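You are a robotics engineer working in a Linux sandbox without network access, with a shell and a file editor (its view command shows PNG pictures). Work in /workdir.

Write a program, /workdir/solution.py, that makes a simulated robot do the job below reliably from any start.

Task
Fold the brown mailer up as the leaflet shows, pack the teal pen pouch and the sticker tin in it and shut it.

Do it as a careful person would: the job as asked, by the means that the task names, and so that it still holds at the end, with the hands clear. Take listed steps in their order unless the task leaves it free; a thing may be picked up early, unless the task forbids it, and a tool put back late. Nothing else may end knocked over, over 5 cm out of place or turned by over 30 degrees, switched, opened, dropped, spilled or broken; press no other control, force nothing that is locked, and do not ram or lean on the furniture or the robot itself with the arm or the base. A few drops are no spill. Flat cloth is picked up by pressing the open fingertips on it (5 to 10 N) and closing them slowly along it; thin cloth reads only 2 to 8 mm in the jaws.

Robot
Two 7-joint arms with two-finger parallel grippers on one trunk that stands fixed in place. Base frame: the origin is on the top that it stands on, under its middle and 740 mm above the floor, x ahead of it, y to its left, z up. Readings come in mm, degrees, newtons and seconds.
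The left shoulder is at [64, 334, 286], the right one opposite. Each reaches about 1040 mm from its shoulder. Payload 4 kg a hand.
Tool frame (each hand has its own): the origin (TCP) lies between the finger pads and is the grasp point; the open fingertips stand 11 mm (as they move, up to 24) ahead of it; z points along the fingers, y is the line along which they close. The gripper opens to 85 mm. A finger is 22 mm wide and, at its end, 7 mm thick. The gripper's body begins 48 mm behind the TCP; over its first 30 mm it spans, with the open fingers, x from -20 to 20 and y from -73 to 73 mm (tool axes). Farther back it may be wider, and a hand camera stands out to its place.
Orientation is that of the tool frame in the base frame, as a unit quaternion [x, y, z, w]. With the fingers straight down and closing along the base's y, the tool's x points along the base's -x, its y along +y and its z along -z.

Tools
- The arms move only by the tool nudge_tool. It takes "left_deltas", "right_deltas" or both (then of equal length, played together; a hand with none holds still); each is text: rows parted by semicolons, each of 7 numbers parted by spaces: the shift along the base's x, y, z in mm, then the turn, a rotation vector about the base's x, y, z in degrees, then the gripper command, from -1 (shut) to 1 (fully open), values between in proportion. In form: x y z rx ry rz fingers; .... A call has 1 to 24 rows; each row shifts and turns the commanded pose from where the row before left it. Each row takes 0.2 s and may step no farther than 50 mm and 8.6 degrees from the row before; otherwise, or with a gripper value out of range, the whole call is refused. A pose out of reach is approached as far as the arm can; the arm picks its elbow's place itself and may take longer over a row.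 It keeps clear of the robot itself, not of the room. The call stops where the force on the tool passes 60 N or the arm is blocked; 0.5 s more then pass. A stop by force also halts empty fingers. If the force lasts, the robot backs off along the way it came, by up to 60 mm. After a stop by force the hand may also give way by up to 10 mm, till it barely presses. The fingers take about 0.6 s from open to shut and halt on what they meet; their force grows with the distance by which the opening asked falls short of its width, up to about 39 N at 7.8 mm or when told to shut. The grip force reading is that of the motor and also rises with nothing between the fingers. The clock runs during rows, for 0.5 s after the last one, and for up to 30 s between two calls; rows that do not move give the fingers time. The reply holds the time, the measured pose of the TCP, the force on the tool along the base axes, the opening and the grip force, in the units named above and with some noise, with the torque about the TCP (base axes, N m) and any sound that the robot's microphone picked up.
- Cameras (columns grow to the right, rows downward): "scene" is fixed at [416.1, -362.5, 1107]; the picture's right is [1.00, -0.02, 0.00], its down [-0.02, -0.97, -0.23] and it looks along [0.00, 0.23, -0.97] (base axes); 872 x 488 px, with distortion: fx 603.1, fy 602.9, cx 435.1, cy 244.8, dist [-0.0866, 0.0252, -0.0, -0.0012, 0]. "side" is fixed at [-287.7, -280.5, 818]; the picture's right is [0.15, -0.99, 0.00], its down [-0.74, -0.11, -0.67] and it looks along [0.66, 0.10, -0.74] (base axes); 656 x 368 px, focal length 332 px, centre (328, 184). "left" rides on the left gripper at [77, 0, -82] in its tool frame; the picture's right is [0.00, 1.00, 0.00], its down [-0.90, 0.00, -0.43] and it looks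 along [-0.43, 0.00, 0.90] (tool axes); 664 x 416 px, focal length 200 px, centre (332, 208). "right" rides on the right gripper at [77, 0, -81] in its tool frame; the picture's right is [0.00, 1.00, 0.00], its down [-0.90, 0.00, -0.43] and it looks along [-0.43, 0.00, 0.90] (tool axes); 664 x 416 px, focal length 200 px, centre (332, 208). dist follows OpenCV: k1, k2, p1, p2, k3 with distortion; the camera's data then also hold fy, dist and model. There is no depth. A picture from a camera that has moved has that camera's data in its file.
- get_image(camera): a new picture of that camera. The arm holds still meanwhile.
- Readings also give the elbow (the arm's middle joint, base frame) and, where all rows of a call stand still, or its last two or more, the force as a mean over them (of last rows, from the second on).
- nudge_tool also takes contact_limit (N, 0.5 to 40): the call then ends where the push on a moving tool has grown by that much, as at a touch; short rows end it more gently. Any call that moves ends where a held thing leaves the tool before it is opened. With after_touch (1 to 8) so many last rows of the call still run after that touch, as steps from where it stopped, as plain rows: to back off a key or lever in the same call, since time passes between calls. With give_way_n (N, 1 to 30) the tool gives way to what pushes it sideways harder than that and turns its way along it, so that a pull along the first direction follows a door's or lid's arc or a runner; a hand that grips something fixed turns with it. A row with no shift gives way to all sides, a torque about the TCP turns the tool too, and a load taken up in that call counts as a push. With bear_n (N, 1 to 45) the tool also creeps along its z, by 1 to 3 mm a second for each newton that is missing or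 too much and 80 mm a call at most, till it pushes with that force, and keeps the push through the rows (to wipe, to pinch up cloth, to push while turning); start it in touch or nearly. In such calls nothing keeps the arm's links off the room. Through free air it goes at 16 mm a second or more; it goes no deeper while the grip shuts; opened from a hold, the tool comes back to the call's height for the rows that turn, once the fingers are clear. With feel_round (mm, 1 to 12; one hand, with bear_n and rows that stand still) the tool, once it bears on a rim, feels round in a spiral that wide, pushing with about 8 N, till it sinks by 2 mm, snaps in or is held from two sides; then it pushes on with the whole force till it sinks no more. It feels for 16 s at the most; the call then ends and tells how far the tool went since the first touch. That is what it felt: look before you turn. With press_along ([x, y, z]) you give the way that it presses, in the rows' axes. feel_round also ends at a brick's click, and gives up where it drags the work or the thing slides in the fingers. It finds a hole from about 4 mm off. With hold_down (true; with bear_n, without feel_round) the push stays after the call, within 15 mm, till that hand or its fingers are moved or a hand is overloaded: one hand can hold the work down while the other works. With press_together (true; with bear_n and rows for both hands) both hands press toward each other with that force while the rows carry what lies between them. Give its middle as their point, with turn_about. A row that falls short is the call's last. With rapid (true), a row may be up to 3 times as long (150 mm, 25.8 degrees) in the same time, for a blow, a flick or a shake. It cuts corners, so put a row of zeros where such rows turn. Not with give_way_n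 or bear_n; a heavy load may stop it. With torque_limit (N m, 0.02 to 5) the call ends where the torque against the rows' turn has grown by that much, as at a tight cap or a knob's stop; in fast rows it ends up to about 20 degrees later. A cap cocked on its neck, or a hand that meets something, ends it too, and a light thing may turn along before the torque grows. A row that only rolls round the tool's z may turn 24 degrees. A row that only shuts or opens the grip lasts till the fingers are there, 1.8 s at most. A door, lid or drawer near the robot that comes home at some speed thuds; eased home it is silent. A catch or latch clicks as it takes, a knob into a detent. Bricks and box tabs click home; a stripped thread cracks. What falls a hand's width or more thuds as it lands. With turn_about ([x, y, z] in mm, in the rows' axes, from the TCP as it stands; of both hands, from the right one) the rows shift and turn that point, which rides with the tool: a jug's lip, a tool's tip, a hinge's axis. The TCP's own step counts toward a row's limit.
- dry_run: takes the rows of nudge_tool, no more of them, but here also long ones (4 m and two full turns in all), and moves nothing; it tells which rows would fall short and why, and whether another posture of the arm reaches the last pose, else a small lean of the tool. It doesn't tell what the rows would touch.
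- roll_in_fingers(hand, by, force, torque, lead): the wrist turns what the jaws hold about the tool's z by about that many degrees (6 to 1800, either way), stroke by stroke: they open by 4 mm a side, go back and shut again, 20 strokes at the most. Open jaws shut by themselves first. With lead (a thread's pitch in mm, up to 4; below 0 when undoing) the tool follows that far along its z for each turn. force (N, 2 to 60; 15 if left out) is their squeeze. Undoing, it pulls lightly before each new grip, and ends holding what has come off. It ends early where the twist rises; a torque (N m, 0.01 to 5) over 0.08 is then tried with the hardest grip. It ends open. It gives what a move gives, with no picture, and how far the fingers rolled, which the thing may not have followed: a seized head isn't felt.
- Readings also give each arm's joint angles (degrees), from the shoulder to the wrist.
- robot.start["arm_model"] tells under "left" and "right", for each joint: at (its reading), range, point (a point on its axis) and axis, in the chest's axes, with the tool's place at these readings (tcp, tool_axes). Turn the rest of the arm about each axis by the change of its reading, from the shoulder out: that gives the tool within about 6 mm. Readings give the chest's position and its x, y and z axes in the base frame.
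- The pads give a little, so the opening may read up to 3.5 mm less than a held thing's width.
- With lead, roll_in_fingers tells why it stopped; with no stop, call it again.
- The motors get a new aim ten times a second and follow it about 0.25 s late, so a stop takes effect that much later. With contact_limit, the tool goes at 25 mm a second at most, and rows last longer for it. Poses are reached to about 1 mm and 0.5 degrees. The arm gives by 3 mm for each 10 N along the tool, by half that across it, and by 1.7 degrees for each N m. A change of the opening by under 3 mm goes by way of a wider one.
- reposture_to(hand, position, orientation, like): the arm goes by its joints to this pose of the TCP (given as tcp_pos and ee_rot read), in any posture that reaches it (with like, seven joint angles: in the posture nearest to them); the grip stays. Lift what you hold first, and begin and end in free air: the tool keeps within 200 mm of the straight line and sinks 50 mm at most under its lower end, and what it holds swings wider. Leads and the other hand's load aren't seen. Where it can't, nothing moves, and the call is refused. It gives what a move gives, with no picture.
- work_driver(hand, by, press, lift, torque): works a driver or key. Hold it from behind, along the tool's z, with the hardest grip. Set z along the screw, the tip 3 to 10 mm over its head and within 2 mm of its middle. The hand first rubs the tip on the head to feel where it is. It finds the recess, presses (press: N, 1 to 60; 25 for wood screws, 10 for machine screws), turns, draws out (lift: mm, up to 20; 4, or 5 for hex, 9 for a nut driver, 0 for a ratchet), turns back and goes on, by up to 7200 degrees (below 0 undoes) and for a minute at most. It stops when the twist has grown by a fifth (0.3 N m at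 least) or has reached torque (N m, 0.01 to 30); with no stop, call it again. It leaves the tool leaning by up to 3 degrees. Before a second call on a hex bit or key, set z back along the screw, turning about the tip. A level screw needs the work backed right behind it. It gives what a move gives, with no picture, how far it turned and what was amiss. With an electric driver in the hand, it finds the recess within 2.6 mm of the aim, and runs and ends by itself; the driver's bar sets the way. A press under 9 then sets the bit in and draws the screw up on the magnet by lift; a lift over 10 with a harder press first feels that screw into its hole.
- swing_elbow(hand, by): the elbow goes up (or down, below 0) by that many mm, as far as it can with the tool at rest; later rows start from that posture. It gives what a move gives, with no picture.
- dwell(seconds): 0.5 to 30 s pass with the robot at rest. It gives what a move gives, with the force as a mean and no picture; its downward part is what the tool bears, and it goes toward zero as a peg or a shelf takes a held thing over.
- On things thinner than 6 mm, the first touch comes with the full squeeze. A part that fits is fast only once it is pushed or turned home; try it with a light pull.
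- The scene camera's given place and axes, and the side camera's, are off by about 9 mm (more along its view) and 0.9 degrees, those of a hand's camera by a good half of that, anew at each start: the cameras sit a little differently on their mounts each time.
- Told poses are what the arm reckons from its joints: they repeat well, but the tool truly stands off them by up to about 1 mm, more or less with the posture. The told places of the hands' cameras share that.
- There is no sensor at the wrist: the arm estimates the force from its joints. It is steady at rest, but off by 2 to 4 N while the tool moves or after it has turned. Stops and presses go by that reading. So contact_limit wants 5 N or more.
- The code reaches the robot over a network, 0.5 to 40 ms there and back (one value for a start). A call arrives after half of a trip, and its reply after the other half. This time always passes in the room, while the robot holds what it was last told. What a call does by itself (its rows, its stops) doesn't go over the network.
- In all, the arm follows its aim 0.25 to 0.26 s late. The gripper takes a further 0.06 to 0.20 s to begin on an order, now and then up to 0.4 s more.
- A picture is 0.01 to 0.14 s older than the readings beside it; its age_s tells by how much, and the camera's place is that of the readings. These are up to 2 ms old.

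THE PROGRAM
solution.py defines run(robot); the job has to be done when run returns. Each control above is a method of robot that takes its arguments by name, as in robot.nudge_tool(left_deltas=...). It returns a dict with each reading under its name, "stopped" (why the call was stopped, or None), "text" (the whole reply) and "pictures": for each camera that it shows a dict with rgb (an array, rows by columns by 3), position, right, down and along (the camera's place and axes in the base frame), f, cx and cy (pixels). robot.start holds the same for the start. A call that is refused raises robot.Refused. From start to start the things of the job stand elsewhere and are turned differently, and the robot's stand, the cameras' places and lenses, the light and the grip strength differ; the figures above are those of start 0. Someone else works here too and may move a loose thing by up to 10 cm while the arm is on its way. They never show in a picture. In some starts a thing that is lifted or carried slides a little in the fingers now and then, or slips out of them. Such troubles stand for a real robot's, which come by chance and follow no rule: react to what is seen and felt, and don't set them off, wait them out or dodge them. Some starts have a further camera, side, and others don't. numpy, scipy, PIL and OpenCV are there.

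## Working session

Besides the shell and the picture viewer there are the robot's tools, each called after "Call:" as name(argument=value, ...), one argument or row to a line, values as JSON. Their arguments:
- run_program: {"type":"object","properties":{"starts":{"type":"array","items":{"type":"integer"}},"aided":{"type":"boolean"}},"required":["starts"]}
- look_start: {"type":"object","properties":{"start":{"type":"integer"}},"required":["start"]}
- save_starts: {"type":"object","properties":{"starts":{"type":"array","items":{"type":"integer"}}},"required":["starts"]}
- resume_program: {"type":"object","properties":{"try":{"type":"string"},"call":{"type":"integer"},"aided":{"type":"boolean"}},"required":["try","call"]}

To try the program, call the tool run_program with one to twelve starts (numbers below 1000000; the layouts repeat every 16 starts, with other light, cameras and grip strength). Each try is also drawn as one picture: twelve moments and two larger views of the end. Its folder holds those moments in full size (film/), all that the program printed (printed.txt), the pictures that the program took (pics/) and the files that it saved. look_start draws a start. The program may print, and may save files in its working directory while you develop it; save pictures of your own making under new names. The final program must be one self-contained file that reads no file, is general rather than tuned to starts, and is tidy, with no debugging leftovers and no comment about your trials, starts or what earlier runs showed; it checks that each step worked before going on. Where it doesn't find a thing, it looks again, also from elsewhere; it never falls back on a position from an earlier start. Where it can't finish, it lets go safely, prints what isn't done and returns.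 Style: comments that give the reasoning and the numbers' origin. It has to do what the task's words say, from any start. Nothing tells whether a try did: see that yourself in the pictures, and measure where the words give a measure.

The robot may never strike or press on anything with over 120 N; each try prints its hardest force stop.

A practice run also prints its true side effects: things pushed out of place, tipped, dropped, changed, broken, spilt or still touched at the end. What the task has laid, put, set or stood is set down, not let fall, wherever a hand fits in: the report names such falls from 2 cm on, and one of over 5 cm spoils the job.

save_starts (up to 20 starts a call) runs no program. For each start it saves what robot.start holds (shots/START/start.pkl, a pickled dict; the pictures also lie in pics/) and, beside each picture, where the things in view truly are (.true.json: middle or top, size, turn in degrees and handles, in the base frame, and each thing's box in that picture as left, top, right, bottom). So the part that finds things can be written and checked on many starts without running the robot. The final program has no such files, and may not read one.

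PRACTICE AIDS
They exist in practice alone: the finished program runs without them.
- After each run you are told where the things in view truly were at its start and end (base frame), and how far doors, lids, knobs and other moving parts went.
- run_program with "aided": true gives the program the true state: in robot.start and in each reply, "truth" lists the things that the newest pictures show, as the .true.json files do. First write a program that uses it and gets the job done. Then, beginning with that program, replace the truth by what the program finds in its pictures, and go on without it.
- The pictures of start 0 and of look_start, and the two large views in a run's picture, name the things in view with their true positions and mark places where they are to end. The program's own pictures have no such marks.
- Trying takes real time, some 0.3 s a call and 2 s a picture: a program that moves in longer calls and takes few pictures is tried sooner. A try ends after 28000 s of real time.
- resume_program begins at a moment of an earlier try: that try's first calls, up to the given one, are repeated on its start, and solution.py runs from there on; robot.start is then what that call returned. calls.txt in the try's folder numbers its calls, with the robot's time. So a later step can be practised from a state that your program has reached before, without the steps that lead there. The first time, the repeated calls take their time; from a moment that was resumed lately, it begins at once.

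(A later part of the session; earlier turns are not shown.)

Call:
run_program(
  starts=[222,217,219,216,212,208,220,211,215,218],
  aided=true,
)

```text
start 222: the program ran to its end; ended at 21 s after 10 calls; force stops 0; side effects: none; picture: runs/052_start222/film.png
truly, at the start (base frame, mm): brown mailer middle [138.0, 160.0, 2.0], turned 129.0 degrees; teal pen pouch middle [72.0, 545.0, 11.0], turned 164.0 degrees; brown mailer inside top [135.0, 157.0, 3.0], turned 129.0 degrees; sticker tin middle [37.0, -133.0, 9.0], turned -142.0 degrees; mailer leaflet middle [454.0, 195.0, 133.0], turned -73.0 degrees; brown mailer left front ear middle [281.0, 122.0, 2.0], turned to -0.0 degrees (shut 90.0, open 0.0); brown mailer left inner wall middle [264.0, 6.0, 2.0], turned to 0.0 degrees (shut 90.0, open 0.0); brown mailer left wall top middle [242.0, 32.0, 2.0], turned to 0.0 degrees (shut 90.0, open 0.0); brown mailer left outer wall middle [220.0, 59.0, 2.0], turned to -0.0 degrees (shut 90.0, open 0.0); brown mailer front wall middle [206.0, 215.0, 2.0], turned to 0.0 degrees (shut 90.0, open 0.0); brown mailer left back ear middle [147.0, 12.0, 2.0], turned to 0.0 degrees (shut 90.0, open 0.0); brown mailer back wall middle [70.0, 104.0, 2.0], turned to -0.0 degrees (shut 90.0, open 0.0)
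truly, at the end (base frame, mm): brown mailer middle [138.0, 160.0, 2.0], turned 129.0 degrees; teal pen pouch middle [72.0, 545.0, 11.0], turned 164.0 degrees; brown mailer inside top [135.0, 157.0, 3.0], turned 129.0 degrees; sticker tin middle [37.0, -133.0, 9.0], turned -142.0 degrees; mailer leaflet middle [454.0, 195.0, 133.0], turned -73.0 degrees; brown mailer left front ear middle [281.0, 122.0, 2.0], turned to -0.0 degrees (shut 90.0, open 0.0); brown mailer left inner wall middle [264.0, 6.0, 2.0], turned to 0.0 degrees (shut 90.0, open 0.0); brown mailer left wall top middle [242.0, 32.0, 2.0], turned to 0.0 degrees (shut 90.0, open 0.0); brown mailer left outer wall middle [220.0, 59.0, 2.0], turned to -0.0 degrees (shut 90.0, open 0.0)
truly, parts that move: brown mailer left front ear turns from 90 (shut) to 0 (open) degrees: -0 at the start, -0 to -0 on the way, -0 at the end; brown mailer left inner wall turns from 90 (shut) to 0 (open) degrees: 0 at the start, 0 to 0 on the way, 0 at the end; brown mailer left wall top turns from 90 (shut) to 0 (open) degrees: 0 at the start, 0 to 0 on the way, 0 at the end; brown mailer left outer wall turns from 90 (shut) to 0 (open) degrees: -0 at the start, -0 to -0 on the way, -0 at the end; brown mailer front wall turns from 90 (shut) to 0 (open) degrees: 0 at the start, 0 to 0 on the way, 0 at the end; brown mailer left back ear turns from 90 (shut) to 0 (open) degrees: 0 at the start, 0 to 0 on the way, 0 at the end; brown mailer back wall turns from 90 (shut) to 0 (open) degrees: -0 at the start, -0 to -0 on the way, -0 at the end
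FAIL fold the front wall 10 Trouble('the mailer, the pouch and the tin are not all to be seen')

start 217: the program ran to its end; ended at 630 s after 382 calls; force stops 0; side effects: none; picture: runs/052_start217/film.png
truly, at the start (base frame, mm): brown mailer middle [217.0, -244.0, 2.0], turned 80.0 degrees; teal pen pouch middle [206.0, -594.0, 11.0], turned -146.0 degrees; brown mailer inside top [213.0, -244.0, 3.0], turned 80.0 degrees; sticker tin middle [109.0, 46.0, 9.0], turned -131.0 degrees; brown mailer right front ear middle [323.0, -141.0, 2.0], turned to -0.0 degrees (shut 90.0, open 0.0); brown mailer right inner wall middle [252.0, -48.0, 2.0], turned to 0.0 degrees (shut 90.0, open 0.0); brown mailer right wall top middle [246.0, -82.0, 2.0], turned to 0.0 degrees (shut 90.0, open 0.0); brown mailer right outer wall middle [239.0, -116.0, 2.0], turned to -0.0 degrees (shut 90.0, open 0.0); brown mailer right back ear middle [152.0, -111.0, 2.0], turned to 0.0 degrees (shut 90.0, open 0.0); brown mailer front wall middle [303.0, -260.0, 2.0], turned to 0.0 degrees (shut 90.0, open 0.0); brown mailer back wall middle [130.0, -229.0, 2.0], turned to -0.0 degrees (shut 90.0, open 0.0); brown mailer right lid wing middle [64.0, -105.0, 2.0], turned to 0.0 degrees (shut 90.0, open 0.0); brown mailer left front ear middle [281.0, -378.0, 2.0], turned to -0.0 degrees (shut 90.0, open 0.0)
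truly, at the end (base frame, mm): brown mailer middle [324.0, -162.0, 2.0], turned 102.0 degrees; teal pen pouch middle [339.0, -161.0, 14.0], turned 10.0 degrees; brown mailer inside top [320.0, -163.0, 3.0], turned 102.0 degrees; sticker tin middle [338.0, -161.0, 34.0], turned -106.0 degrees; brown mailer right wall top middle [304.0, -69.0, 65.0], turned to 90.9 degrees (shut 90.0, open 0.0); brown mailer left wall top middle [343.0, -255.0, 64.0], turned to 92.3 degrees (shut 90.0, open 0.0); brown mailer right lid wing middle [304.0, -77.0, 41.0], turned to 89.0 degrees (shut 90.0, open 0.0); brown mailer left lid wing middle [339.0, -248.0, 41.0], turned to 89.0 degrees (shut 90.0, open 0.0); brown mailer right outer wall middle [304.0, -66.0, 33.0], turned to 89.6 degrees (shut 90.0, open 0.0); brown mailer left outer wall middle [344.0, -259.0, 33.0], turned to 89.6 degrees (shut 90.0, open 0.0); brown mailer right inner wall middle [305.0, -73.0, 33.0], turned to 88.4 degrees (shut 90.0, open 0.0); brown mailer left inner wall middle [342.0, -252.0, 33.0], turned to 87.1 degrees (shut 90.0, open 0.0); brown mailer right front ear middle [336.0, -63.0, 32.0], turned to 89.5 degrees (shut 90.0, open 0.0); brown mailer left front ear middle [374.0, -249.0, 32.0], turned to 89.5 degrees (shut 90.0, open 0.0); brown mailer left back ear middle [312.0, -262.0, 32.0], turned to 89.5 degrees (shut 90.0, open 0.0); brown mailer lid middle [321.0, -163.0, 65.0], turned to 91.1 degrees (shut 90.0, open 0.0)
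truly, parts that move: brown mailer right front ear turns from 90 (shut) to 0 (open) degrees: -0 at the start, -27.9 to 150.9 on the way, 89.5 at the end; brown mailer right inner wall turns from 90 (shut) to 0 (open) degrees: 0 at the start, 0 to 110.2 on the way, 88.4 at the end; brown mailer right wall top turns from 90 (shut) to 0 (open) degrees: 0 at the start, -0.6 to 94.5 on the way, 90.9 at the end; brown mailer right outer wall turns from 90 (shut) to 0 (open) degrees: -0 at the start, -0 to 90.4 on the way, 89.6 at the end; brown mailer right back ear turns from 90 (shut) to 0 (open) degrees: 0 at the start, 0 to 169.6 on the way, 89.5 at the end; brown mailer front wall turns from 90 (shut) to 0 (open) degrees: 0 at the start, -0.2 to 147 on the way, 89.4 at the end; brown mailer back wall turns from 90 (shut) to 0 (open) degrees: -0 at the start, -0 to 89.2 on the way, 88.9 at the end; brown mailer right lid wing turns from 90 (shut) to 0 (open) degrees: 0 at the start, 0 to 96 on the way, 89 at the end
DONE 629.6

start 219: the program ran to its end; ended at 679 s after 416 calls; force stops 0; side effects: none; picture: runs/052_start219/film.png
truly, at the start (base frame, mm): brown mailer middle [254.0, -154.0, 2.0], turned 115.0 degrees; teal pen pouch middle [228.0, -517.0, 11.0], turned -48.0 degrees; brown mailer inside top [250.0, -155.0, 3.0], turned 115.0 degrees; sticker tin middle [145.0, 171.0, 9.0], turned 133.0 degrees; brown mailer left front ear middle [382.0, -226.0, 2.0], turned to -0.0 degrees (shut 90.0, open 0.0); brown mailer front wall middle [333.0, -117.0, 2.0], turned to 0.0 degrees (shut 90.0, open 0.0); brown mailer right front ear middle [282.0, -8.0, 2.0], turned to -0.0 degrees (shut 90.0, open 0.0); brown mailer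 left inner wall middle [337.0, -334.0, 2.0], turned to 0.0 degrees (shut 90.0, open 0.0); brown mailer left outer wall middle [308.0, -272.0, 2.0], turned to -0.0 degrees (shut 90.0, open 0.0); brown mailer left wall top middle [323.0, -303.0, 2.0], turned to 0.0 degrees (shut 90.0, open 0.0); brown mailer right outer wall middle [199.0, -36.0, 2.0], turned to -0.0 degrees (shut 90.0, open 0.0); brown mailer left back ear middle [225.0, -299.0, 2.0], turned to 0.0 degrees (shut 90.0, open 0.0); brown mailer right wall top middle [184.0, -4.0, 2.0], turned to 0.0 degrees (shut 90.0, open 0.0); brown mailer back wall middle [173.0, -191.0, 2.0], turned to -0.0 degrees (shut 90.0, open 0.0)
truly, at the end (base frame, mm): brown mailer middle [336.0, -163.0, 2.0], turned 102.0 degrees; teal pen pouch middle [344.0, -159.0, 14.0], turned -168.0 degrees; brown mailer inside top [332.0, -164.0, 3.0], turned 102.0 degrees; sticker tin middle [344.0, -165.0, 34.0], turned -125.0 degrees; brown mailer left wall top middle [356.0, -256.0, 64.0], turned to 92.7 degrees (shut 90.0, open 0.0); brown mailer right wall top middle [315.0, -70.0, 64.0], turned to 91.5 degrees (shut 90.0, open 0.0); brown mailer left lid wing middle [349.0, -250.0, 42.0], turned to 88.9 degrees (shut 90.0, open 0.0); brown mailer right lid wing middle [312.0, -79.0, 42.0], turned to 88.9 degrees (shut 90.0, open 0.0); brown mailer left outer wall middle [356.0, -259.0, 33.0], turned to 89.5 degrees (shut 90.0, open 0.0); brown mailer right outer wall middle [315.0, -67.0, 33.0], turned to 89.5 degrees (shut 90.0, open 0.0); brown mailer left inner wall middle [355.0, -252.0, 33.0], turned to 86.7 degrees (shut 90.0, open 0.0); brown mailer right inner wall middle [316.0, -74.0, 33.0], turned to 87.9 degrees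 (shut 90.0, open 0.0); brown mailer left front ear middle [388.0, -249.0, 33.0], turned to 89.5 degrees (shut 90.0, open 0.0); brown mailer left back ear middle [323.0, -263.0, 33.0], turned to 89.5 degrees (shut 90.0, open 0.0); brown mailer right front ear middle [348.0, -63.0, 33.0], turned to 89.5 degrees (shut 90.0, open 0.0); brown mailer right back ear middle [283.0, -77.0, 33.0], turned to 89.5 degrees (shut 90.0, open 0.0)
truly, parts that move: brown mailer left front ear turns from 90 (shut) to 0 (open) degrees: -0 at the start, -36.7 to 149.2 on the way, 89.5 at the end; brown mailer front wall turns from 90 (shut) to 0 (open) degrees: 0 at the start, 0 to 149 on the way, 86.7 at the end; brown mailer right front ear turns from 90 (shut) to 0 (open) degrees: -0 at the start, -36.7 to 151.1 on the way, 89.5 at the end; brown mailer left inner wall turns from 90 (shut) to 0 (open) degrees: 0 at the start, 0 to 108.9 on the way, 86.7 at the end; brown mailer left outer wall turns from 90 (shut) to 0 (open) degrees: -0 at the start, -0 to 90.4 on the way, 89.5 at the end; brown mailer left wall top turns from 90 (shut) to 0 (open) degrees: 0 at the start, 0 to 99.4 on the way, 92.7 at the end; brown mailer right outer wall turns from 90 (shut) to 0 (open) degrees: -0 at the start, -0 to 90.4 on the way, 89.5 at the end; brown mailer left back ear turns from 90 (shut) to 0 (open) degrees: 0 at the start, 0 to 169.8 on the way, 89.5 at the end
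253 pen pouch: it slipped out of the fingers
280 pen pouch: it slipped out of the fingers
DONE 678.6

start 216: the program ran to its end; ended at 769 s after 451 calls; force stops 0; side effects: none; picture: runs/052_start216/film.png
truly, at the start (base frame, mm): brown mailer middle [202.0, 75.0, 2.0], turned 116.0 degrees; teal pen pouch middle [155.0, -310.0, 11.0], turned 9.0 degrees; brown mailer inside top [198.0, 73.0, 3.0], turned 116.0 degrees; sticker tin middle [214.0, 342.0, 9.0], turned -158.0 degrees; brown mailer left front ear middle [332.0, 5.0, 2.0], turned to -0.0 degrees (shut 90.0, open 0.0); brown mailer left inner wall middle [289.0, -104.0, 2.0], turned to 0.0 degrees (shut 90.0, open 0.0); brown mailer left wall top middle [274.0, -74.0, 2.0], turned to 0.0 degrees (shut 90.0, open 0.0); brown mailer left outer wall middle [259.0, -42.0, 2.0], turned to -0.0 degrees (shut 90.0, open 0.0); brown mailer front wall middle [281.0, 113.0, 2.0], turned to 0.0 degrees (shut 90.0, open 0.0); brown mailer left back ear middle [177.0, -71.0, 2.0], turned to 0.0 degrees (shut 90.0, open 0.0); brown mailer right front ear middle [227.0, 220.0, 2.0], turned to -0.0 degrees (shut 90.0, open 0.0); brown mailer back wall middle [123.0, 36.0, 2.0], turned to -0.0 degrees (shut 90.0, open 0.0)
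truly, at the end (base frame, mm): brown mailer middle [302.0, 0.0, 2.0], turned 89.0 degrees; teal pen pouch middle [311.0, -1.0, 14.0], turned -2.0 degrees; brown mailer inside top [298.0, 0.0, 3.0], turned 89.0 degrees; sticker tin middle [312.0, 1.0, 34.0], turned -81.0 degrees; brown mailer left wall top middle [300.0, -96.0, 65.0], turned to 90.1 degrees (shut 90.0, open 0.0); brown mailer right wall top middle [304.0, 95.0, 64.0], turned to 92.3 degrees (shut 90.0, open 0.0); brown mailer left lid wing middle [297.0, -88.0, 42.0], turned to 88.9 degrees (shut 90.0, open 0.0); brown mailer right lid wing middle [302.0, 87.0, 42.0], turned to 88.9 degrees (shut 90.0, open 0.0); brown mailer left outer wall middle [299.0, -99.0, 33.0], turned to 89.5 degrees (shut 90.0, open 0.0); brown mailer right outer wall middle [305.0, 98.0, 33.0], turned to 89.5 degrees (shut 90.0, open 0.0); brown mailer left inner wall middle [300.0, -92.0, 34.0], turned to 89.2 degrees (shut 90.0, open 0.0); brown mailer right inner wall middle [304.0, 91.0, 33.0], turned to 87.1 degrees (shut 90.0, open 0.0); brown mailer left front ear middle [333.0, -96.0, 33.0], turned to 89.5 degrees (shut 90.0, open 0.0); brown mailer right front ear middle [338.0, 94.0, 33.0], turned to 89.5 degrees (shut 90.0, open 0.0); brown mailer left back ear middle [267.0, -95.0, 32.0], turned to 89.5 degrees (shut 90.0, open 0.0); brown mailer right back ear middle [272.0, 95.0, 32.0], turned to 89.5 degrees (shut 90.0, open 0.0)
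truly, parts that move: brown mailer left front ear turns from 90 (shut) to 0 (open) degrees: -0 at the start, -30.3 to 148.8 on the way, 89.5 at the end; brown mailer left inner wall turns from 90 (shut) to 0 (open) degrees: 0 at the start, 0 to 110.5 on the way, 89.2 at the end; brown mailer left wall top turns from 90 (shut) to 0 (open) degrees: 0 at the start, 0 to 94.3 on the way, 90.1 at the end; brown mailer left outer wall turns from 90 (shut) to 0 (open) degrees: -0 at the start, -0 to 90.4 on the way, 89.5 at the end; brown mailer front wall turns from 90 (shut) to 0 (open) degrees: 0 at the start, 0 to 147.6 on the way, 86.4 at the end; brown mailer left back ear turns from 90 (shut) to 0 (open) degrees: 0 at the start, 0 to 170.6 on the way, 89.5 at the end; brown mailer right front ear turns from 90 (shut) to 0 (open) degrees: -0 at the start, -30.3 to 151 on the way, 89.5 at the end; brown mailer back wall turns from 90 (shut) to 0 (open) degrees: -0 at the start, -0 to 89.6 on the way, 88.4 at the end
15 pen pouch: it does not sit well in the fingers
DONE 768.4

start 212: the program ran to its end; ended at 621 s after 361 calls; force stops 0; side effects: none; picture: runs/052_start212/film.png
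truly, at the start (base frame, mm): brown mailer middle [227.0, -31.0, 2.0], turned 73.0 degrees; teal pen pouch middle [267.0, -419.0, 11.0], turned 74.0 degrees; brown mailer inside top [224.0, -30.0, 3.0], turned 73.0 degrees; sticker tin middle [101.0, 224.0, 9.0], turned -22.0 degrees; brown mailer right front ear middle [345.0, 59.0, 2.0], turned to -0.0 degrees (shut 90.0, open 0.0); brown mailer left front ear middle [275.0, -171.0, 2.0], turned to -0.0 degrees (shut 90.0, open 0.0); brown mailer left inner wall middle [170.0, -222.0, 2.0], turned to 0.0 degrees (shut 90.0, open 0.0); brown mailer left wall top middle [180.0, -189.0, 2.0], turned to 0.0 degrees (shut 90.0, open 0.0); brown mailer front wall middle [311.0, -57.0, 2.0], turned to 0.0 degrees (shut 90.0, open 0.0); brown mailer left outer wall middle [190.0, -156.0, 2.0], turned to -0.0 degrees (shut 90.0, open 0.0); brown mailer right inner wall middle [285.0, 159.0, 2.0], turned to 0.0 degrees (shut 90.0, open 0.0); brown mailer right wall top middle [275.0, 127.0, 2.0], turned to 0.0 degrees (shut 90.0, open 0.0); brown mailer right outer wall middle [265.0, 93.0, 2.0], turned to -0.0 degrees (shut 90.0, open 0.0)
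truly, at the end (base frame, mm): brown mailer middle [299.0, 0.0, 31.0], turned 51.0 degrees; teal pen pouch middle [325.0, -539.0, 11.0], turned 1.0 degrees; brown mailer inside top [295.0, 3.0, 30.0], turned 51.0 degrees; sticker tin middle [325.0, 440.0, 9.0], turned 50.0 degrees; brown mailer right inner wall middle [364.0, 129.0, 82.0], turned to 68.8 degrees (shut 90.0, open 0.0); brown mailer right wall top middle [385.0, 132.0, 57.0], turned to 29.2 degrees (shut 90.0, open 0.0); brown mailer right front ear middle [372.0, 63.0, 84.0], turned to 89.1 degrees (shut 90.0, open 0.0); brown mailer left front ear middle [249.0, -89.0, 84.0], turned to 76.3 degrees (shut 90.0, open 0.0); brown mailer right outer wall middle [373.0, 103.0, 43.0], turned to 26.7 degrees (shut 90.0, open 0.0); brown mailer front wall middle [331.0, -26.0, 91.0], turned to 72.1 degrees (shut 90.0, open 0.0); brown mailer right back ear middle [309.0, 137.0, 19.0], turned to 43.8 degrees (shut 90.0, open 0.0); brown mailer right lid wing middle [239.0, 191.0, 2.0], turned to 0.9 degrees (shut 90.0, open 0.0); brown mailer left wall top middle [194.0, -127.0, 32.0], turned to -0.1 degrees (shut 90.0, open 0.0); brown mailer left outer wall middle [216.0, -100.0, 32.0], turned to 0.6 degrees (shut 90.0, open 0.0); brown mailer left inner wall middle [172.0, -154.0, 32.0], turned to -0.0 degrees (shut 90.0, open 0.0)
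truly, parts that move: brown mailer right front ear turns from 90 (shut) to 0 (open) degrees: -0 at the start, -29.6 to 150.3 on the way, 89.1 at the end; brown mailer left front ear turns from 90 (shut) to 0 (open) degrees: -0 at the start, -29.6 to 149.2 on the way, 76.3 at the end; brown mailer left inner wall turns from 90 (shut) to 0 (open) degrees: 0 at the start, 0 to 0 on the way, -0 at the end; brown mailer left wall top turns from 90 (shut) to 0 (open) degrees: 0 at the start, -0.1 to 0 on the way, -0.1 at the end; brown mailer front wall turns from 90 (shut) to 0 (open) degrees: 0 at the start, 0 to 147.4 on the way, 72.1 at the end; brown mailer left outer wall turns from 90 (shut) to 0 (open) degrees: -0 at the start, -0.1 to 1.4 on the way, 0.6 at the end; brown mailer right inner wall turns from 90 (shut) to 0 (open) degrees: 0 at the start, 0 to 123 on the way, 68.8 at the end; brown mailer right wall top turns from 90 (shut) to 0 (open) degrees: 0 at the start, 0 to 58.5 on the way, 29.2 at the end
282 raise the back wall: the side's tabs do not click home
305 raise the back wall: the fingers missed the card
351 raise the back wall: the fingers missed the card
FAIL raise the back wall 361 SystemError('third try')

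start 208: the program ran to its end; ended at 727 s after 418 calls; force stops 0; side effects: none; picture: runs/052_start208/film.png
truly, at the start (base frame, mm): brown mailer middle [431.0, -230.0, 2.0], turned -29.0 degrees; teal pen pouch middle [18.0, -120.0, 11.0], turned 90.0 degrees; brown mailer inside top [433.0, -227.0, 3.0], turned -29.0 degrees; sticker tin middle [822.0, -46.0, 9.0], turned 119.0 degrees; brown mailer tuck flap middle [557.0, -6.0, 2.0], turned to -0.0 degrees (shut 90.0, open 0.0); brown mailer lid middle [516.0, -78.0, 2.0], turned to -0.0 degrees (shut 90.0, open 0.0); brown mailer right lid wing middle [613.0, -132.0, 2.0], turned to 0.0 degrees (shut 90.0, open 0.0); mailer leaflet middle [440.0, 177.0, 133.0], turned -12.0 degrees; brown mailer left lid wing middle [420.0, -24.0, 2.0], turned to 0.0 degrees (shut 90.0, open 0.0); brown mailer back wall middle [474.0, -154.0, 2.0], turned to -0.0 degrees (shut 90.0, open 0.0); brown mailer right back ear middle [578.0, -214.0, 2.0], turned to 0.0 degrees (shut 90.0, open 0.0); brown mailer left back ear middle [369.0, -96.0, 2.0], turned to 0.0 degrees (shut 90.0, open 0.0); brown mailer right front ear middle [493.0, -365.0, 2.0], turned to -0.0 degrees (shut 90.0, open 0.0); brown mailer front wall middle [388.0, -307.0, 2.0], turned to 0.0 degrees (shut 90.0, open 0.0); brown mailer right outer wall middle [544.0, -294.0, 2.0], turned to -0.0 degrees (shut 90.0, open 0.0); brown mailer left outer wall middle [317.0, -167.0, 2.0], turned to -0.0 degrees (shut 90.0, open 0.0)
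truly, at the end (base frame, mm): brown mailer middle [334.0, -161.0, 2.0], turned 101.0 degrees; teal pen pouch middle [338.0, -164.0, 14.0], turned -169.0 degrees; brown mailer inside top [330.0, -162.0, 3.0], turned 101.0 degrees; sticker tin middle [340.0, -159.0, 34.0], turned -49.0 degrees; brown mailer right wall top middle [315.0, -67.0, 65.0], turned to 89.8 degrees (shut 90.0, open 0.0); brown mailer left wall top middle [352.0, -254.0, 64.0], turned to 91.3 degrees (shut 90.0, open 0.0); brown mailer right lid wing middle [310.0, -77.0, 41.0], turned to 89.0 degrees (shut 90.0, open 0.0); brown mailer left lid wing middle [344.0, -248.0, 41.0], turned to 88.9 degrees (shut 90.0, open 0.0); brown mailer right outer wall middle [314.0, -64.0, 33.0], turned to 89.5 degrees (shut 90.0, open 0.0); brown mailer left outer wall middle [353.0, -258.0, 33.0], turned to 89.5 degrees (shut 90.0, open 0.0); brown mailer right inner wall middle [316.0, -71.0, 34.0], turned to 89.5 degrees (shut 90.0, open 0.0); brown mailer left inner wall middle [351.0, -251.0, 33.0], turned to 88.0 degrees (shut 90.0, open 0.0); brown mailer right front ear middle [349.0, -61.0, 34.0], turned to 89.4 degrees (shut 90.0, open 0.0); brown mailer left front ear middle [386.0, -248.0, 34.0], turned to 89.4 degrees (shut 90.0, open 0.0); brown mailer right back ear middle [281.0, -74.0, 34.0], turned to 89.4 degrees (shut 90.0, open 0.0); brown mailer left back ear middle [318.0, -261.0, 34.0], turned to 89.4 degrees (shut 90.0, open 0.0)
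truly, parts that move: brown mailer tuck flap turns from 90 (shut) to 0 (open) degrees: -0 at the start, -0.5 to 117.1 on the way, 83.1 at the end; brown mailer lid turns from 90 (shut) to 0 (open) degrees: -0 at the start, -1.5 to 95.1 on the way, 95.1 at the end; brown mailer right lid wing turns from 90 (shut) to 0 (open) degrees: 0 at the start, 0 to 95.3 on the way, 89 at the end; brown mailer left lid wing turns from 90 (shut) to 0 (open) degrees: 0 at the start, 0 to 96.2 on the way, 88.9 at the end; brown mailer back wall turns from 90 (shut) to 0 (open) degrees: -0 at the start, -0 to 89.4 on the way, 84.4 at the end; brown mailer right back ear turns from 90 (shut) to 0 (open) degrees: 0 at the start, 0 to 171.7 on the way, 89.4 at the end; brown mailer left back ear turns from 90 (shut) to 0 (open) degrees: 0 at the start, 0 to 170 on the way, 89.4 at the end; brown mailer right front ear turns from 90 (shut) to 0 (open) degrees: -0 at the start, -27.9 to 151.5 on the way, 89.4 at the end
DONE 726.1

start 220: the program ran to its end; ended at 668 s after 394 calls; force stops 0; side effects: none; picture: runs/052_start220/film.png
truly, at the start (base frame, mm): brown mailer middle [244.0, 123.0, 2.0], turned 116.0 degrees; teal pen pouch middle [200.0, -290.0, 11.0], turned -169.0 degrees; brown mailer inside top [240.0, 121.0, 3.0], turned 116.0 degrees; sticker tin middle [254.0, 371.0, 9.0], turned -120.0 degrees; brown mailer left front ear middle [374.0, 53.0, 2.0], turned to -0.0 degrees (shut 90.0, open 0.0); brown mailer left wall top middle [316.0, -25.0, 2.0], turned to 0.0 degrees (shut 90.0, open 0.0); brown mailer left outer wall middle [301.0, 6.0, 2.0], turned to -0.0 degrees (shut 90.0, open 0.0); brown mailer left inner wall middle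 [331.0, -56.0, 2.0], turned to 0.0 degrees (shut 90.0, open 0.0); brown mailer front wall middle [323.0, 161.0, 2.0], turned to 0.0 degrees (shut 90.0, open 0.0); brown mailer left back ear middle [218.0, -23.0, 2.0], turned to 0.0 degrees (shut 90.0, open 0.0); brown mailer back wall middle [165.0, 85.0, 2.0], turned to -0.0 degrees (shut 90.0, open 0.0); brown mailer left lid wing middle [135.0, -52.0, 2.0], turned to 0.0 degrees (shut 90.0, open 0.0); brown mailer right front ear middle [270.0, 269.0, 2.0], turned to -0.0 degrees (shut 90.0, open 0.0); brown mailer lid middle [87.0, 47.0, 2.0], turned to -0.0 degrees (shut 90.0, open 0.0); brown mailer right outer wall middle [187.0, 240.0, 2.0], turned to -0.0 degrees (shut 90.0, open 0.0)
truly, at the end (base frame, mm): brown mailer middle [341.0, -166.0, 2.0], turned 103.0 degrees; teal pen pouch middle [349.0, -165.0, 14.0], turned -165.0 degrees; brown mailer inside top [337.0, -167.0, 3.0], turned 103.0 degrees; sticker tin middle [351.0, -165.0, 34.0], turned 104.0 degrees; brown mailer right wall top middle [320.0, -73.0, 65.0], turned to 90.9 degrees (shut 90.0, open 0.0); brown mailer left wall top middle [362.0, -259.0, 64.0], turned to 91.5 degrees (shut 90.0, open 0.0); brown mailer right lid wing middle [316.0, -82.0, 42.0], turned to 88.9 degrees (shut 90.0, open 0.0); brown mailer left lid wing middle [355.0, -252.0, 42.0], turned to 88.9 degrees (shut 90.0, open 0.0); brown mailer right outer wall middle [319.0, -70.0, 33.0], turned to 89.5 degrees (shut 90.0, open 0.0); brown mailer left outer wall middle [363.0, -262.0, 33.0], turned to 89.5 degrees (shut 90.0, open 0.0); brown mailer right inner wall middle [320.0, -77.0, 33.0], turned to 88.5 degrees (shut 90.0, open 0.0); brown mailer left inner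 wall middle [361.0, -255.0, 33.0], turned to 87.8 degrees (shut 90.0, open 0.0); brown mailer right front ear middle [352.0, -66.0, 33.0], turned to 89.5 degrees (shut 90.0, open 0.0); brown mailer left front ear middle [395.0, -251.0, 33.0], turned to 89.5 degrees (shut 90.0, open 0.0); brown mailer right back ear middle [287.0, -81.0, 33.0], turned to 89.5 degrees (shut 90.0, open 0.0); brown mailer left back ear middle [329.0, -266.0, 33.0], turned to 89.5 degrees (shut 90.0, open 0.0)
truly, parts that move: brown mailer left front ear turns from 90 (shut) to 0 (open) degrees: -0 at the start, -36.8 to 149.2 on the way, 89.5 at the end; brown mailer left wall top turns from 90 (shut) to 0 (open) degrees: 0 at the start, 0 to 93.6 on the way, 91.5 at the end; brown mailer left outer wall turns from 90 (shut) to 0 (open) degrees: -0 at the start, -0 to 89.9 on the way, 89.5 at the end; brown mailer left inner wall turns from 90 (shut) to 0 (open) degrees: 0 at the start, 0 to 101.2 on the way, 87.8 at the end; brown mailer front wall turns from 90 (shut) to 0 (open) degrees: 0 at the start, 0 to 149 on the way, 86.1 at the end; brown mailer left back ear turns from 90 (shut) to 0 (open) degrees: 0 at the start, 0 to 169.4 on the way, 89.5 at the end; brown mailer back wall turns from 90 (shut) to 0 (open) degrees: -0 at the start, -0.1 to 89.8 on the way, 85.8 at the end; brown mailer left lid wing turns from 90 (shut) to 0 (open) degrees: 0 at the start, 0 to 96.1 on the way, 88.9 at the end
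204 pen pouch: it slipped out of the fingers
DONE 667.4

start 211: the program ran to its end; ended at 632 s after 379 calls; force stops 0; side effects: none; picture: runs/052_start211/film.png
truly, at the start (base frame, mm): brown mailer middle [206.0, -102.0, 2.0], turned 56.0 degrees; teal pen pouch middle [265.0, -399.0, 11.0], turned -36.0 degrees; brown mailer inside top [203.0, -100.0, 3.0], turned 56.0 degrees; sticker tin middle [62.0, 220.0, 9.0], turned -25.0 degrees; brown mailer right front ear middle [345.0, -51.0, 2.0], turned to -0.0 degrees (shut 90.0, open 0.0); brown mailer right inner wall middle [317.0, 63.0, 2.0], turned to 0.0 degrees (shut 90.0, open 0.0); brown mailer right wall top middle [298.0, 35.0, 2.0], turned to 0.0 degrees (shut 90.0, open 0.0); brown mailer right outer wall middle [279.0, 6.0, 2.0], turned to -0.0 degrees (shut 90.0, open 0.0); brown mailer left front ear middle [211.0, -250.0, 2.0], turned to -0.0 degrees (shut 90.0, open 0.0); brown mailer front wall middle [279.0, -151.0, 2.0], turned to 0.0 degrees (shut 90.0, open 0.0)
truly, at the end (base frame, mm): brown mailer middle [307.0, -147.0, 2.0], turned 102.0 degrees; teal pen pouch middle [318.0, -146.0, 14.0], turned 13.0 degrees; brown mailer inside top [303.0, -148.0, 3.0], turned 102.0 degrees; sticker tin middle [316.0, -143.0, 34.0], turned 38.0 degrees; brown mailer right wall top middle [288.0, -54.0, 64.0], turned to 91.7 degrees (shut 90.0, open 0.0); brown mailer left wall top middle [326.0, -241.0, 64.0], turned to 93.2 degrees (shut 90.0, open 0.0); brown mailer right lid wing middle [288.0, -62.0, 41.0], turned to 89.0 degrees (shut 90.0, open 0.0); brown mailer left lid wing middle [323.0, -233.0, 42.0], turned to 89.0 degrees (shut 90.0, open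 0.0); brown mailer right outer wall middle [287.0, -51.0, 33.0], turned to 89.6 degrees (shut 90.0, open 0.0); brown mailer left outer wall middle [327.0, -244.0, 33.0], turned to 89.6 degrees (shut 90.0, open 0.0); brown mailer right inner wall middle [289.0, -58.0, 33.0], turned to 87.6 degrees (shut 90.0, open 0.0); brown mailer left inner wall middle [325.0, -237.0, 33.0], turned to 86.2 degrees (shut 90.0, open 0.0); brown mailer right front ear middle [319.0, -48.0, 32.0], turned to 89.5 degrees (shut 90.0, open 0.0); brown mailer left front ear middle [357.0, -234.0, 32.0], turned to 89.5 degrees (shut 90.0, open 0.0); brown mailer left back ear middle [295.0, -247.0, 32.0], turned to 89.5 degrees (shut 90.0, open 0.0); brown mailer right back ear middle [257.0, -61.0, 32.0], turned to 89.5 degrees (shut 90.0, open 0.0)
truly, parts that move: brown mailer right front ear turns from 90 (shut) to 0 (open) degrees: -0 at the start, -44.8 to 149.4 on the way, 89.5 at the end; brown mailer right inner wall turns from 90 (shut) to 0 (open) degrees: 0 at the start, 0 to 110.3 on the way, 87.6 at the end; brown mailer right wall top turns from 90 (shut) to 0 (open) degrees: 0 at the start, -0.4 to 99.3 on the way, 91.7 at the end; brown mailer right outer wall turns from 90 (shut) to 0 (open) degrees: -0 at the start, -0 to 90.4 on the way, 89.6 at the end; brown mailer left front ear turns from 90 (shut) to 0 (open) degrees: -0 at the start, -44.8 to 150.7 on the way, 89.5 at the end; brown mailer front wall turns from 90 (shut) to 0 (open) degrees: 0 at the start, 0 to 151 on the way, 89.9 at the end; brown mailer left inner wall turns from 90 (shut) to 0 (open) degrees: 0 at the start, 0 to 100.7 on the way, 86.2 at the end; brown mailer left wall top turns from 90 (shut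) to 0 (open) degrees: 0 at the start, 0 to 95.4 on the way, 93.2 at the end
DONE 631.3

start 215: the program ran to its end; ended at 721 s after 434 calls; force stops 0; side effects: none; picture: runs/052_start215/film.png
truly, at the start (base frame, mm): brown mailer middle [186.0, 14.0, 2.0], turned 86.0 degrees; teal pen pouch middle [8.0, -208.0, 11.0], turned 74.0 degrees; brown mailer inside top [182.0, 14.0, 3.0], turned 86.0 degrees; sticker tin middle [226.0, 372.0, 9.0], turned -145.0 degrees; brown mailer left front ear middle [264.0, -112.0, 2.0], turned to -0.0 degrees (shut 90.0, open 0.0); brown mailer front wall middle [274.0, 8.0, 2.0], turned to 0.0 degrees (shut 90.0, open 0.0); brown mailer right front ear middle [282.0, 127.0, 2.0], turned to -0.0 degrees (shut 90.0, open 0.0); brown mailer left outer wall middle [177.0, -115.0, 2.0], turned to -0.0 degrees (shut 90.0, open 0.0); brown mailer left wall top middle [174.0, -150.0, 2.0], turned to 0.0 degrees (shut 90.0, open 0.0); brown mailer left inner wall middle [171.0, -184.0, 2.0], turned to 0.0 degrees (shut 90.0, open 0.0); brown mailer right inner wall middle [201.0, 213.0, 2.0], turned to 0.0 degrees (shut 90.0, open 0.0); brown mailer right wall top middle [199.0, 179.0, 2.0], turned to 0.0 degrees (shut 90.0, open 0.0); brown mailer right outer wall middle [196.0, 144.0, 2.0], turned to -0.0 degrees (shut 90.0, open 0.0)
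truly, at the end (base frame, mm): brown mailer middle [293.0, 2.0, 2.0], turned 86.0 degrees; teal pen pouch middle [302.0, 6.0, 14.0], turned 180.0 degrees; brown mailer inside top [289.0, 2.0, 3.0], turned 86.0 degrees; brown mailer left wall top middle [287.0, -93.0, 64.0], turned to 91.2 degrees (shut 90.0, open 0.0); brown mailer right wall top middle [299.0, 97.0, 64.0], turned to 92.8 degrees (shut 90.0, open 0.0); brown mailer left lid wing middle [285.0, -85.0, 41.0], turned to 89.0 degrees (shut 90.0, open 0.0); brown mailer right lid wing middle [296.0, 89.0, 41.0], turned to 89.0 degrees (shut 90.0, open 0.0); brown mailer left outer wall middle [287.0, -97.0, 33.0], turned to 89.6 degrees (shut 90.0, open 0.0); brown mailer right outer wall middle [299.0, 100.0, 33.0], turned to 89.6 degrees (shut 90.0, open 0.0); brown mailer left inner wall middle [287.0, -90.0, 33.0], turned to 88.2 degrees (shut 90.0, open 0.0); brown mailer right inner wall middle [298.0, 93.0, 33.0], turned to 86.6 degrees (shut 90.0, open 0.0); brown mailer left front ear middle [318.0, -95.0, 32.0], turned to 89.5 degrees (shut 90.0, open 0.0); brown mailer right front ear middle [330.0, 95.0, 32.0], turned to 89.5 degrees (shut 90.0, open 0.0); brown mailer left back ear middle [255.0, -91.0, 32.0], turned to 89.5 degrees (shut 90.0, open 0.0); brown mailer right back ear middle [267.0, 99.0, 32.0], turned to 89.5 degrees (shut 90.0, open 0.0); brown mailer lid middle [290.0, 2.0, 64.0], turned to 91.0 degrees (shut 90.0, open 0.0)
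truly, parts that move: brown mailer left front ear turns from 90 (shut) to 0 (open) degrees: -0 at the start, -42.2 to 149.3 on the way, 89.5 at the end; brown mailer front wall turns from 90 (shut) to 0 (open) degrees: 0 at the start, 0 to 150.3 on the way, 89.6 at the end; brown mailer right front ear turns from 90 (shut) to 0 (open) degrees: -0 at the start, -42.2 to 150.3 on the way, 89.5 at the end; brown mailer left outer wall turns from 90 (shut) to 0 (open) degrees: -0 at the start, -0 to 90.4 on the way, 89.6 at the end; brown mailer left wall top turns from 90 (shut) to 0 (open) degrees: 0 at the start, 0 to 95 on the way, 91.2 at the end; brown mailer left inner wall turns from 90 (shut) to 0 (open) degrees: 0 at the start, 0 to 100.7 on the way, 88.2 at the end; brown mailer right inner wall turns from 90 (shut) to 0 (open) degrees: 0 at the start, -0.2 to 99.4 on the way, 86.6 at the end; brown mailer right wall top turns from 90 (shut) to 0 (open) degrees: 0 at the start, -0.1 to 99.3 on the way, 92.8 at the end
128 sticker tin: it does not sit well in the fingers
293 pen pouch: it slipped out of the fingers
DONE 720.6

start 218: the program ran to its end; ended at 458 s after 250 calls; force stops 0; side effects: none; picture: runs/052_start218/film.png
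truly, at the start (base frame, mm): brown mailer middle [220.0, -52.0, 2.0], turned 100.0 degrees; teal pen pouch middle [231.0, -424.0, 11.0], turned -42.0 degrees; brown mailer inside top [216.0, -53.0, 3.0], turned 100.0 degrees; sticker tin middle [217.0, 341.0, 9.0], turned -146.0 degrees; brown mailer right front ear middle [285.0, 81.0, 2.0], turned to -0.0 degrees (shut 90.0, open 0.0); brown mailer left inner wall middle [255.0, -248.0, 2.0], turned to 0.0 degrees (shut 90.0, open 0.0); brown mailer left front ear middle [327.0, -155.0, 2.0], turned to -0.0 degrees (shut 90.0, open 0.0); brown mailer left wall top middle [249.0, -214.0, 2.0], turned to 0.0 degrees (shut 90.0, open 0.0); brown mailer front wall middle [307.0, -36.0, 2.0], turned to 0.0 degrees (shut 90.0, open 0.0); brown mailer left outer wall middle [243.0, -180.0, 2.0], turned to -0.0 degrees (shut 90.0, open 0.0); brown mailer right outer wall middle [197.0, 76.0, 2.0], turned to -0.0 degrees (shut 90.0, open 0.0); brown mailer right wall top middle [191.0, 111.0, 2.0], turned to 0.0 degrees (shut 90.0, open 0.0); brown mailer right inner wall middle [185.0, 144.0, 2.0], turned to 0.0 degrees (shut 90.0, open 0.0); brown mailer left back ear middle [156.0, -185.0, 2.0], turned to 0.0 degrees (shut 90.0, open 0.0); brown mailer right back ear middle [114.0, 51.0, 2.0], turned to 0.0 degrees (shut 90.0, open 0.0)
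truly, at the end (base frame, mm): brown mailer middle [391.0, -39.0, 2.0], turned 91.0 degrees; teal pen pouch middle [231.0, -424.0, 11.0], turned -42.0 degrees; brown mailer inside top [387.0, -39.0, 3.0], turned 91.0 degrees; sticker tin middle [217.0, 341.0, 9.0], turned -146.0 degrees; brown mailer left front ear middle [424.0, -134.0, 32.0], turned to 89.8 degrees (shut 90.0, open 0.0); brown mailer left inner wall middle [393.0, -238.0, 2.0], turned to -0.0 degrees (shut 90.0, open 0.0); brown mailer left back ear middle [306.0, -136.0, 27.0], turned to 86.5 degrees (shut 90.0, open 0.0); brown mailer left wall top middle [393.0, -204.0, 2.0], turned to 0.0 degrees (shut 90.0, open 0.0); brown mailer left outer wall middle [393.0, -169.0, 2.0], turned to 0.1 degrees (shut 90.0, open 0.0); brown mailer right inner wall middle [389.0, 160.0, 2.0], turned to 0.0 degrees (shut 90.0, open 0.0); brown mailer right wall top middle [390.0, 126.0, 2.0], turned to 0.0 degrees (shut 90.0, open 0.0); brown mailer right front ear middle [422.0, 57.0, 32.0], turned to 89.5 degrees (shut 90.0, open 0.0); brown mailer right back ear middle [304.0, 57.0, 27.0], turned to 85.0 degrees (shut 90.0, open 0.0); brown mailer right outer wall middle [390.0, 91.0, 2.0], turned to 0.0 degrees (shut 90.0, open 0.0); brown mailer front wall middle [448.0, -38.0, 33.0], turned to 89.2 degrees (shut 90.0, open 0.0); brown mailer left lid wing middle [218.0, -151.0, 2.0], turned to 0.1 degrees (shut 90.0, open 0.0)
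truly, parts that move: brown mailer right front ear turns from 90 (shut) to 0 (open) degrees: -0 at the start, -40.2 to 150.2 on the way, 89.5 at the end; brown mailer left inner wall turns from 90 (shut) to 0 (open) degrees: 0 at the start, 0 to 0 on the way, -0 at the end; brown mailer left front ear turns from 90 (shut) to 0 (open) degrees: -0 at the start, -40.2 to 150.6 on the way, 89.8 at the end; brown mailer left wall top turns from 90 (shut) to 0 (open) degrees: 0 at the start, 0 to 0 on the way, 0 at the end; brown mailer front wall turns from 90 (shut) to 0 (open) degrees: 0 at the start, 0 to 149.8 on the way, 89.2 at the end; brown mailer left outer wall turns from 90 (shut) to 0 (open) degrees: -0 at the start, -0.3 to 0.2 on the way, 0.1 at the end; brown mailer right outer wall turns from 90 (shut) to 0 (open) degrees: -0 at the start, -0.4 to 0.2 on the way, 0 at the end; brown mailer right wall top turns from 90 (shut) to 0 (open) degrees: 0 at the start, 0 to 0 on the way, 0 at the end
137 raise the back wall: the box is not where it was
188 raise the back wall: the box is not where it was
240 raise the back wall: the box is not where it was
FAIL raise the back wall 250 SystemError('third try')
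```

```bash
cd /workdir && ./lo 052 218 212 | cut -c1-900; grep STOCK runs/052_start*/log.txt; W=130 ./lg 052 218 112 138
```

```text
#### 218
3 front wall: L4 ERR[-2.1, -0.7, -0.3] ; L5 ERR[-2.1, -0.7, -0.2] front=15(16); L6 front=90(90) fe+=-21(-23) fe-=-21(-22);
40 left back ear: L8 be+=12(14); L9 be+=85(84);
63 right back ear: L11 be-=13(13); L12 be-=86(87);
86 front ears: L14 fe+=90(91) fe-=90(93);
105 raise the back wall: L16 mv46 back=5(91) be+=90(87);
    TROUBLE raise the back wall: the box is not where it was L17 back=0(0);
141 raise the back wall: L19 be+=85(87); L22 mv48 ERR[-1.1, -2.1, 0.1] back=1(93) be-=90(89);
    TROUBLE raise the back wall: the box is not where it was L23 be-=86(87);
192 raise the back wall: L28 mv43 ERR[-1.6, -2.6, -0.3] back=1(93) be-=90(90);
    TROUBLE raise the back wall: the box is not where it was L29 be-=86(85);
244 raise the back wall:
#### 212
3 front wall:
    TRANSFER pouch 0.2 -1 y-5 lean15 [ 268 -414 74] [ 325 -540 0]
    TRANSFER r tin 0.8 1 y-10 lean30 [101 226 20] [325 440 90] L9 front=15(16); L10 front=88(89) fe+=-14(-15) fe-=-14(-15);
68 left back ear: L12 be+=13(14); L13 be+=86(85);
91 right back ear: L15 be-=12(14); L16 be-=86(87);
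114 front ears: L18 fe+=90(92) fe-=89(88);
131 raise the back wall: L20 mv6 back=78(84) be-=90(88); L21 mv6 i+=15(13); L22 mv12 t+=24(46) i+=47(20) be-=94(90); {184 row 1 (left hand): the held thing left the tool; the command} {186 row 1 (left hand): the held thing left the tool; the command} L23 tilt 1 2.0 t+=28(50) i+=72(59); L24 tilt 1 2.0 t+=29(42) i+=72(61); {231 row 1 (left hand): the held thing left the tool; the command} L25 t+=31(59) i+=73(40) be-=92(108); {246 row 1 (left hand): the held thing left the tool; the command} L26 t+=31(45) i+=73(60) be-=91(110); L27 mv5 t+=30(44) i+=73(61) be-=90(108);
    TROUBLE raise the back wall: the side's tabs do not click home L28 mv37 ERR[13.4, -1.3, -0.1] tilt 37 35.0 front=80(79) fe+=89(71) be+=86(76) o+=51(48) t+=30(42) i+=73(63);
286 raise the back wall: L30 ERR[13.4, -2.8, -0.1] tilt 37 35.0 fe+=89(71) be-=86(128);
    TROUBLE raise the back wall: the fingers missed the card L31 mv34 ERR[3.8, -0.0, -1.1] front=75(63) fe+=89(44) be+=66(65) o+=30(25) t+=32(61) i+=73(45) fe-=76(88) be-=86(117);
309 raise the back wall: L33 mv6 front=75(62) back=42(44) fe+=89(34) be-=86(95); L34 front=75(65) fe+=89(32); L35 fe+=89(30) t+=32(40); {344 row 1 (left hand): the held thing left the tool; the command}
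    TROUBLE raise the back wall: the fingers missed the card L36 mv83 ERR[7.1, -5.1, -0.2] tilt 31 31.0 front=72(70) fe+=89(12) be+=44(47) o+=27(25) t+=29(56) i+=69(42);
355 raise the back wall:
runs/052_start208/log.txt:STOCK 0.45 [ 430.9 -230.1  -29.4] [  22.5 -120.5   91. ] [822. -46.   0.]
runs/052_start211/log.txt:STOCK 0.55 [ 206.6 -102.2   56.3] [ 266.5 -398.5  145. ] [ 60. 221.   0.]
runs/052_start212/log.txt:STOCK 0.55 [227.5 -29.9  73.2] [ 268.5 -414.5   74. ] [101. 226.   0.]
runs/052_start215/log.txt:STOCK 0.58 [187.9  14.1  85.8] [  11.5 -205.5   74. ] [227. 372.   0.]
runs/052_start216/log.txt:STOCK 0.54 [202.7  75.3 115.8] [ 156.5 -308.5    9. ] [214. 343.   0.]
runs/052_start217/log.txt:STOCK 0.23 [ 216.2 -242.3   79.7] [ 206.5 -590.5   29. ] [111.  52.   0.]
runs/052_start217/log.txt:STOCK 0.33 [ 216.1 -242.7   79.7] [ 209.5 -586.5   34. ] [106.  47.   0.]
runs/052_start218/log.txt:STOCK 0.48 [219.8 -52.1 100.1] [ 232.5 -420.5  138. ] [215. 342.   0.]
runs/052_start219/log.txt:STOCK 0.47 [ 253.2 -152.8  114.6] [ 226.5 -510.5  132. ] [146. 175.   0.]
runs/052_start220/log.txt:STOCK 0.53 [244.3 121.1 116.3] [ 207.5 -288.5   11. ] [252. 370.   0.]
runs/052_start222/log.txt:STOCK 0.20 [  38.9  217.6 -125.4] [ 71.5 546.5 164. ] [-81. -10.   0.]
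runs/052_start222/log.txt:STOCK 0.20 [  37.7  221.1 -124.3] [ 74.5 553.5 164. ] [-83.  -5.   0.]
114 249s perform>raise_back_wall l*[95 85 86] F[-1 -1 2] w45 r[-96 85 127] F[-4 -0 -2] w50
115 250s raise_back_wall>pinch l*[95 85 25] F[-0 -1 2] w45 r[-96 85 127] F[-4 -0 -2] w50
116 252s raise_back_wall>pinch l*[95 85 23] F[-0 -1 2] w3 r[-96 85 126] F[-4 -0 -2] w50
117 253s perform>raise_back_wall l[95 85 23] F[-1 -1 2] w3 r*[-115 -15 114] F[-4 -1 -1] w45
118 255s perform>raise_back_wall l*[95 70 35] F[-1 -1 2] w3 r[-115 -15 115] F[-4 -1 -1] w45
119 256s perform>raise_back_wall l[95 70 35] F[-1 -1 1] w3 r*[-95 64 96] F[-4 -1 -2] w45
120 257s raise_back_wall>pinch l[95 70 35] F[-1 -1 2] w3 r*[-96 64 36] F[-4 -1 -2] w45
121 258s raise_back_wall>pinch l[95 70 35] F[-1 -2 1] w3 r*[-95 63 33] F[-5 -1 -2] w3
122 259s raise_back_wall>let_go l*[95 70 34] F[-1 -1 1] w27 r[-95 63 34] F[-4 -1 -1] w3
123 260s raise_back_wall>let_go l*[96 35 95] F[-0 -1 0] w27 r[-95 63 34] F[-4 -2 -1] w3
124 261s perform>raise_back_wall l*[114 -15 114] F[-1 -1 2] w45 r[-95 63 34] F[-4 -2 -2] w3
125 263s perform>raise_back_wall l[115 -15 115] F[-1 -2 1] w45 r*[-95 46 33] F[-1 1 2] w3
126 264s perform>raise_back_wall l*[95 47 97] F[-0 -2 0] w45 r[-95 46 33] F[-2 0 1] w3
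127 265s raise_back_wall>pinch l*[96 46 37] F[-1 -1 1] w45 r[-96 46 33] F[-2 0 1] w3
128 266s raise_back_wall>pinch l*[95 46 34] F[-2 -2 1] w3 r[-95 46 33] F[-1 0 0] w3
129 267s raise_back_wall>let_go l[95 46 35] F[-1 -2 2] w3 r*[-95 46 33] F[-4 0 -2] w27
130 268s raise_back_wall>let_go l[95 46 35] F[-1 -2 2] w3 r*[-96 11 94] F[-3 -0 -1] w27
131 270s perform>raise_back_wall l[95 46 35] F[-1 -2 2] w3 r*[-115 -15 114] F[-4 -1 -2] w45
132 271s perform>raise_back_wall l*[95 30 25] F[-1 -1 4] w3 r[-115 -15 115] F[-4 -1 -2] w45
133 272s perform>raise_back_wall l*[95 32 23] F[-0 1 9] w3 r[-115 -14 114] F[-4 -1 -2] w45
134 276s travel>go_to l[95 32 23] F[0 1 9] w3 r*[-249 -3 100] F[-3 -0 -2] w0
LOOK 16 [367 -70 100] moved 46 err [-0.8  0.2 -0.2] back=5(91) be+=90(87)
TROUBLE raise the back wall: the box is not where it was
138 282s recover>let_go l*[95 78 23] F[-1 -1 1] w27 r*[-249 39 100] F[-3 -0 -2] w24
```

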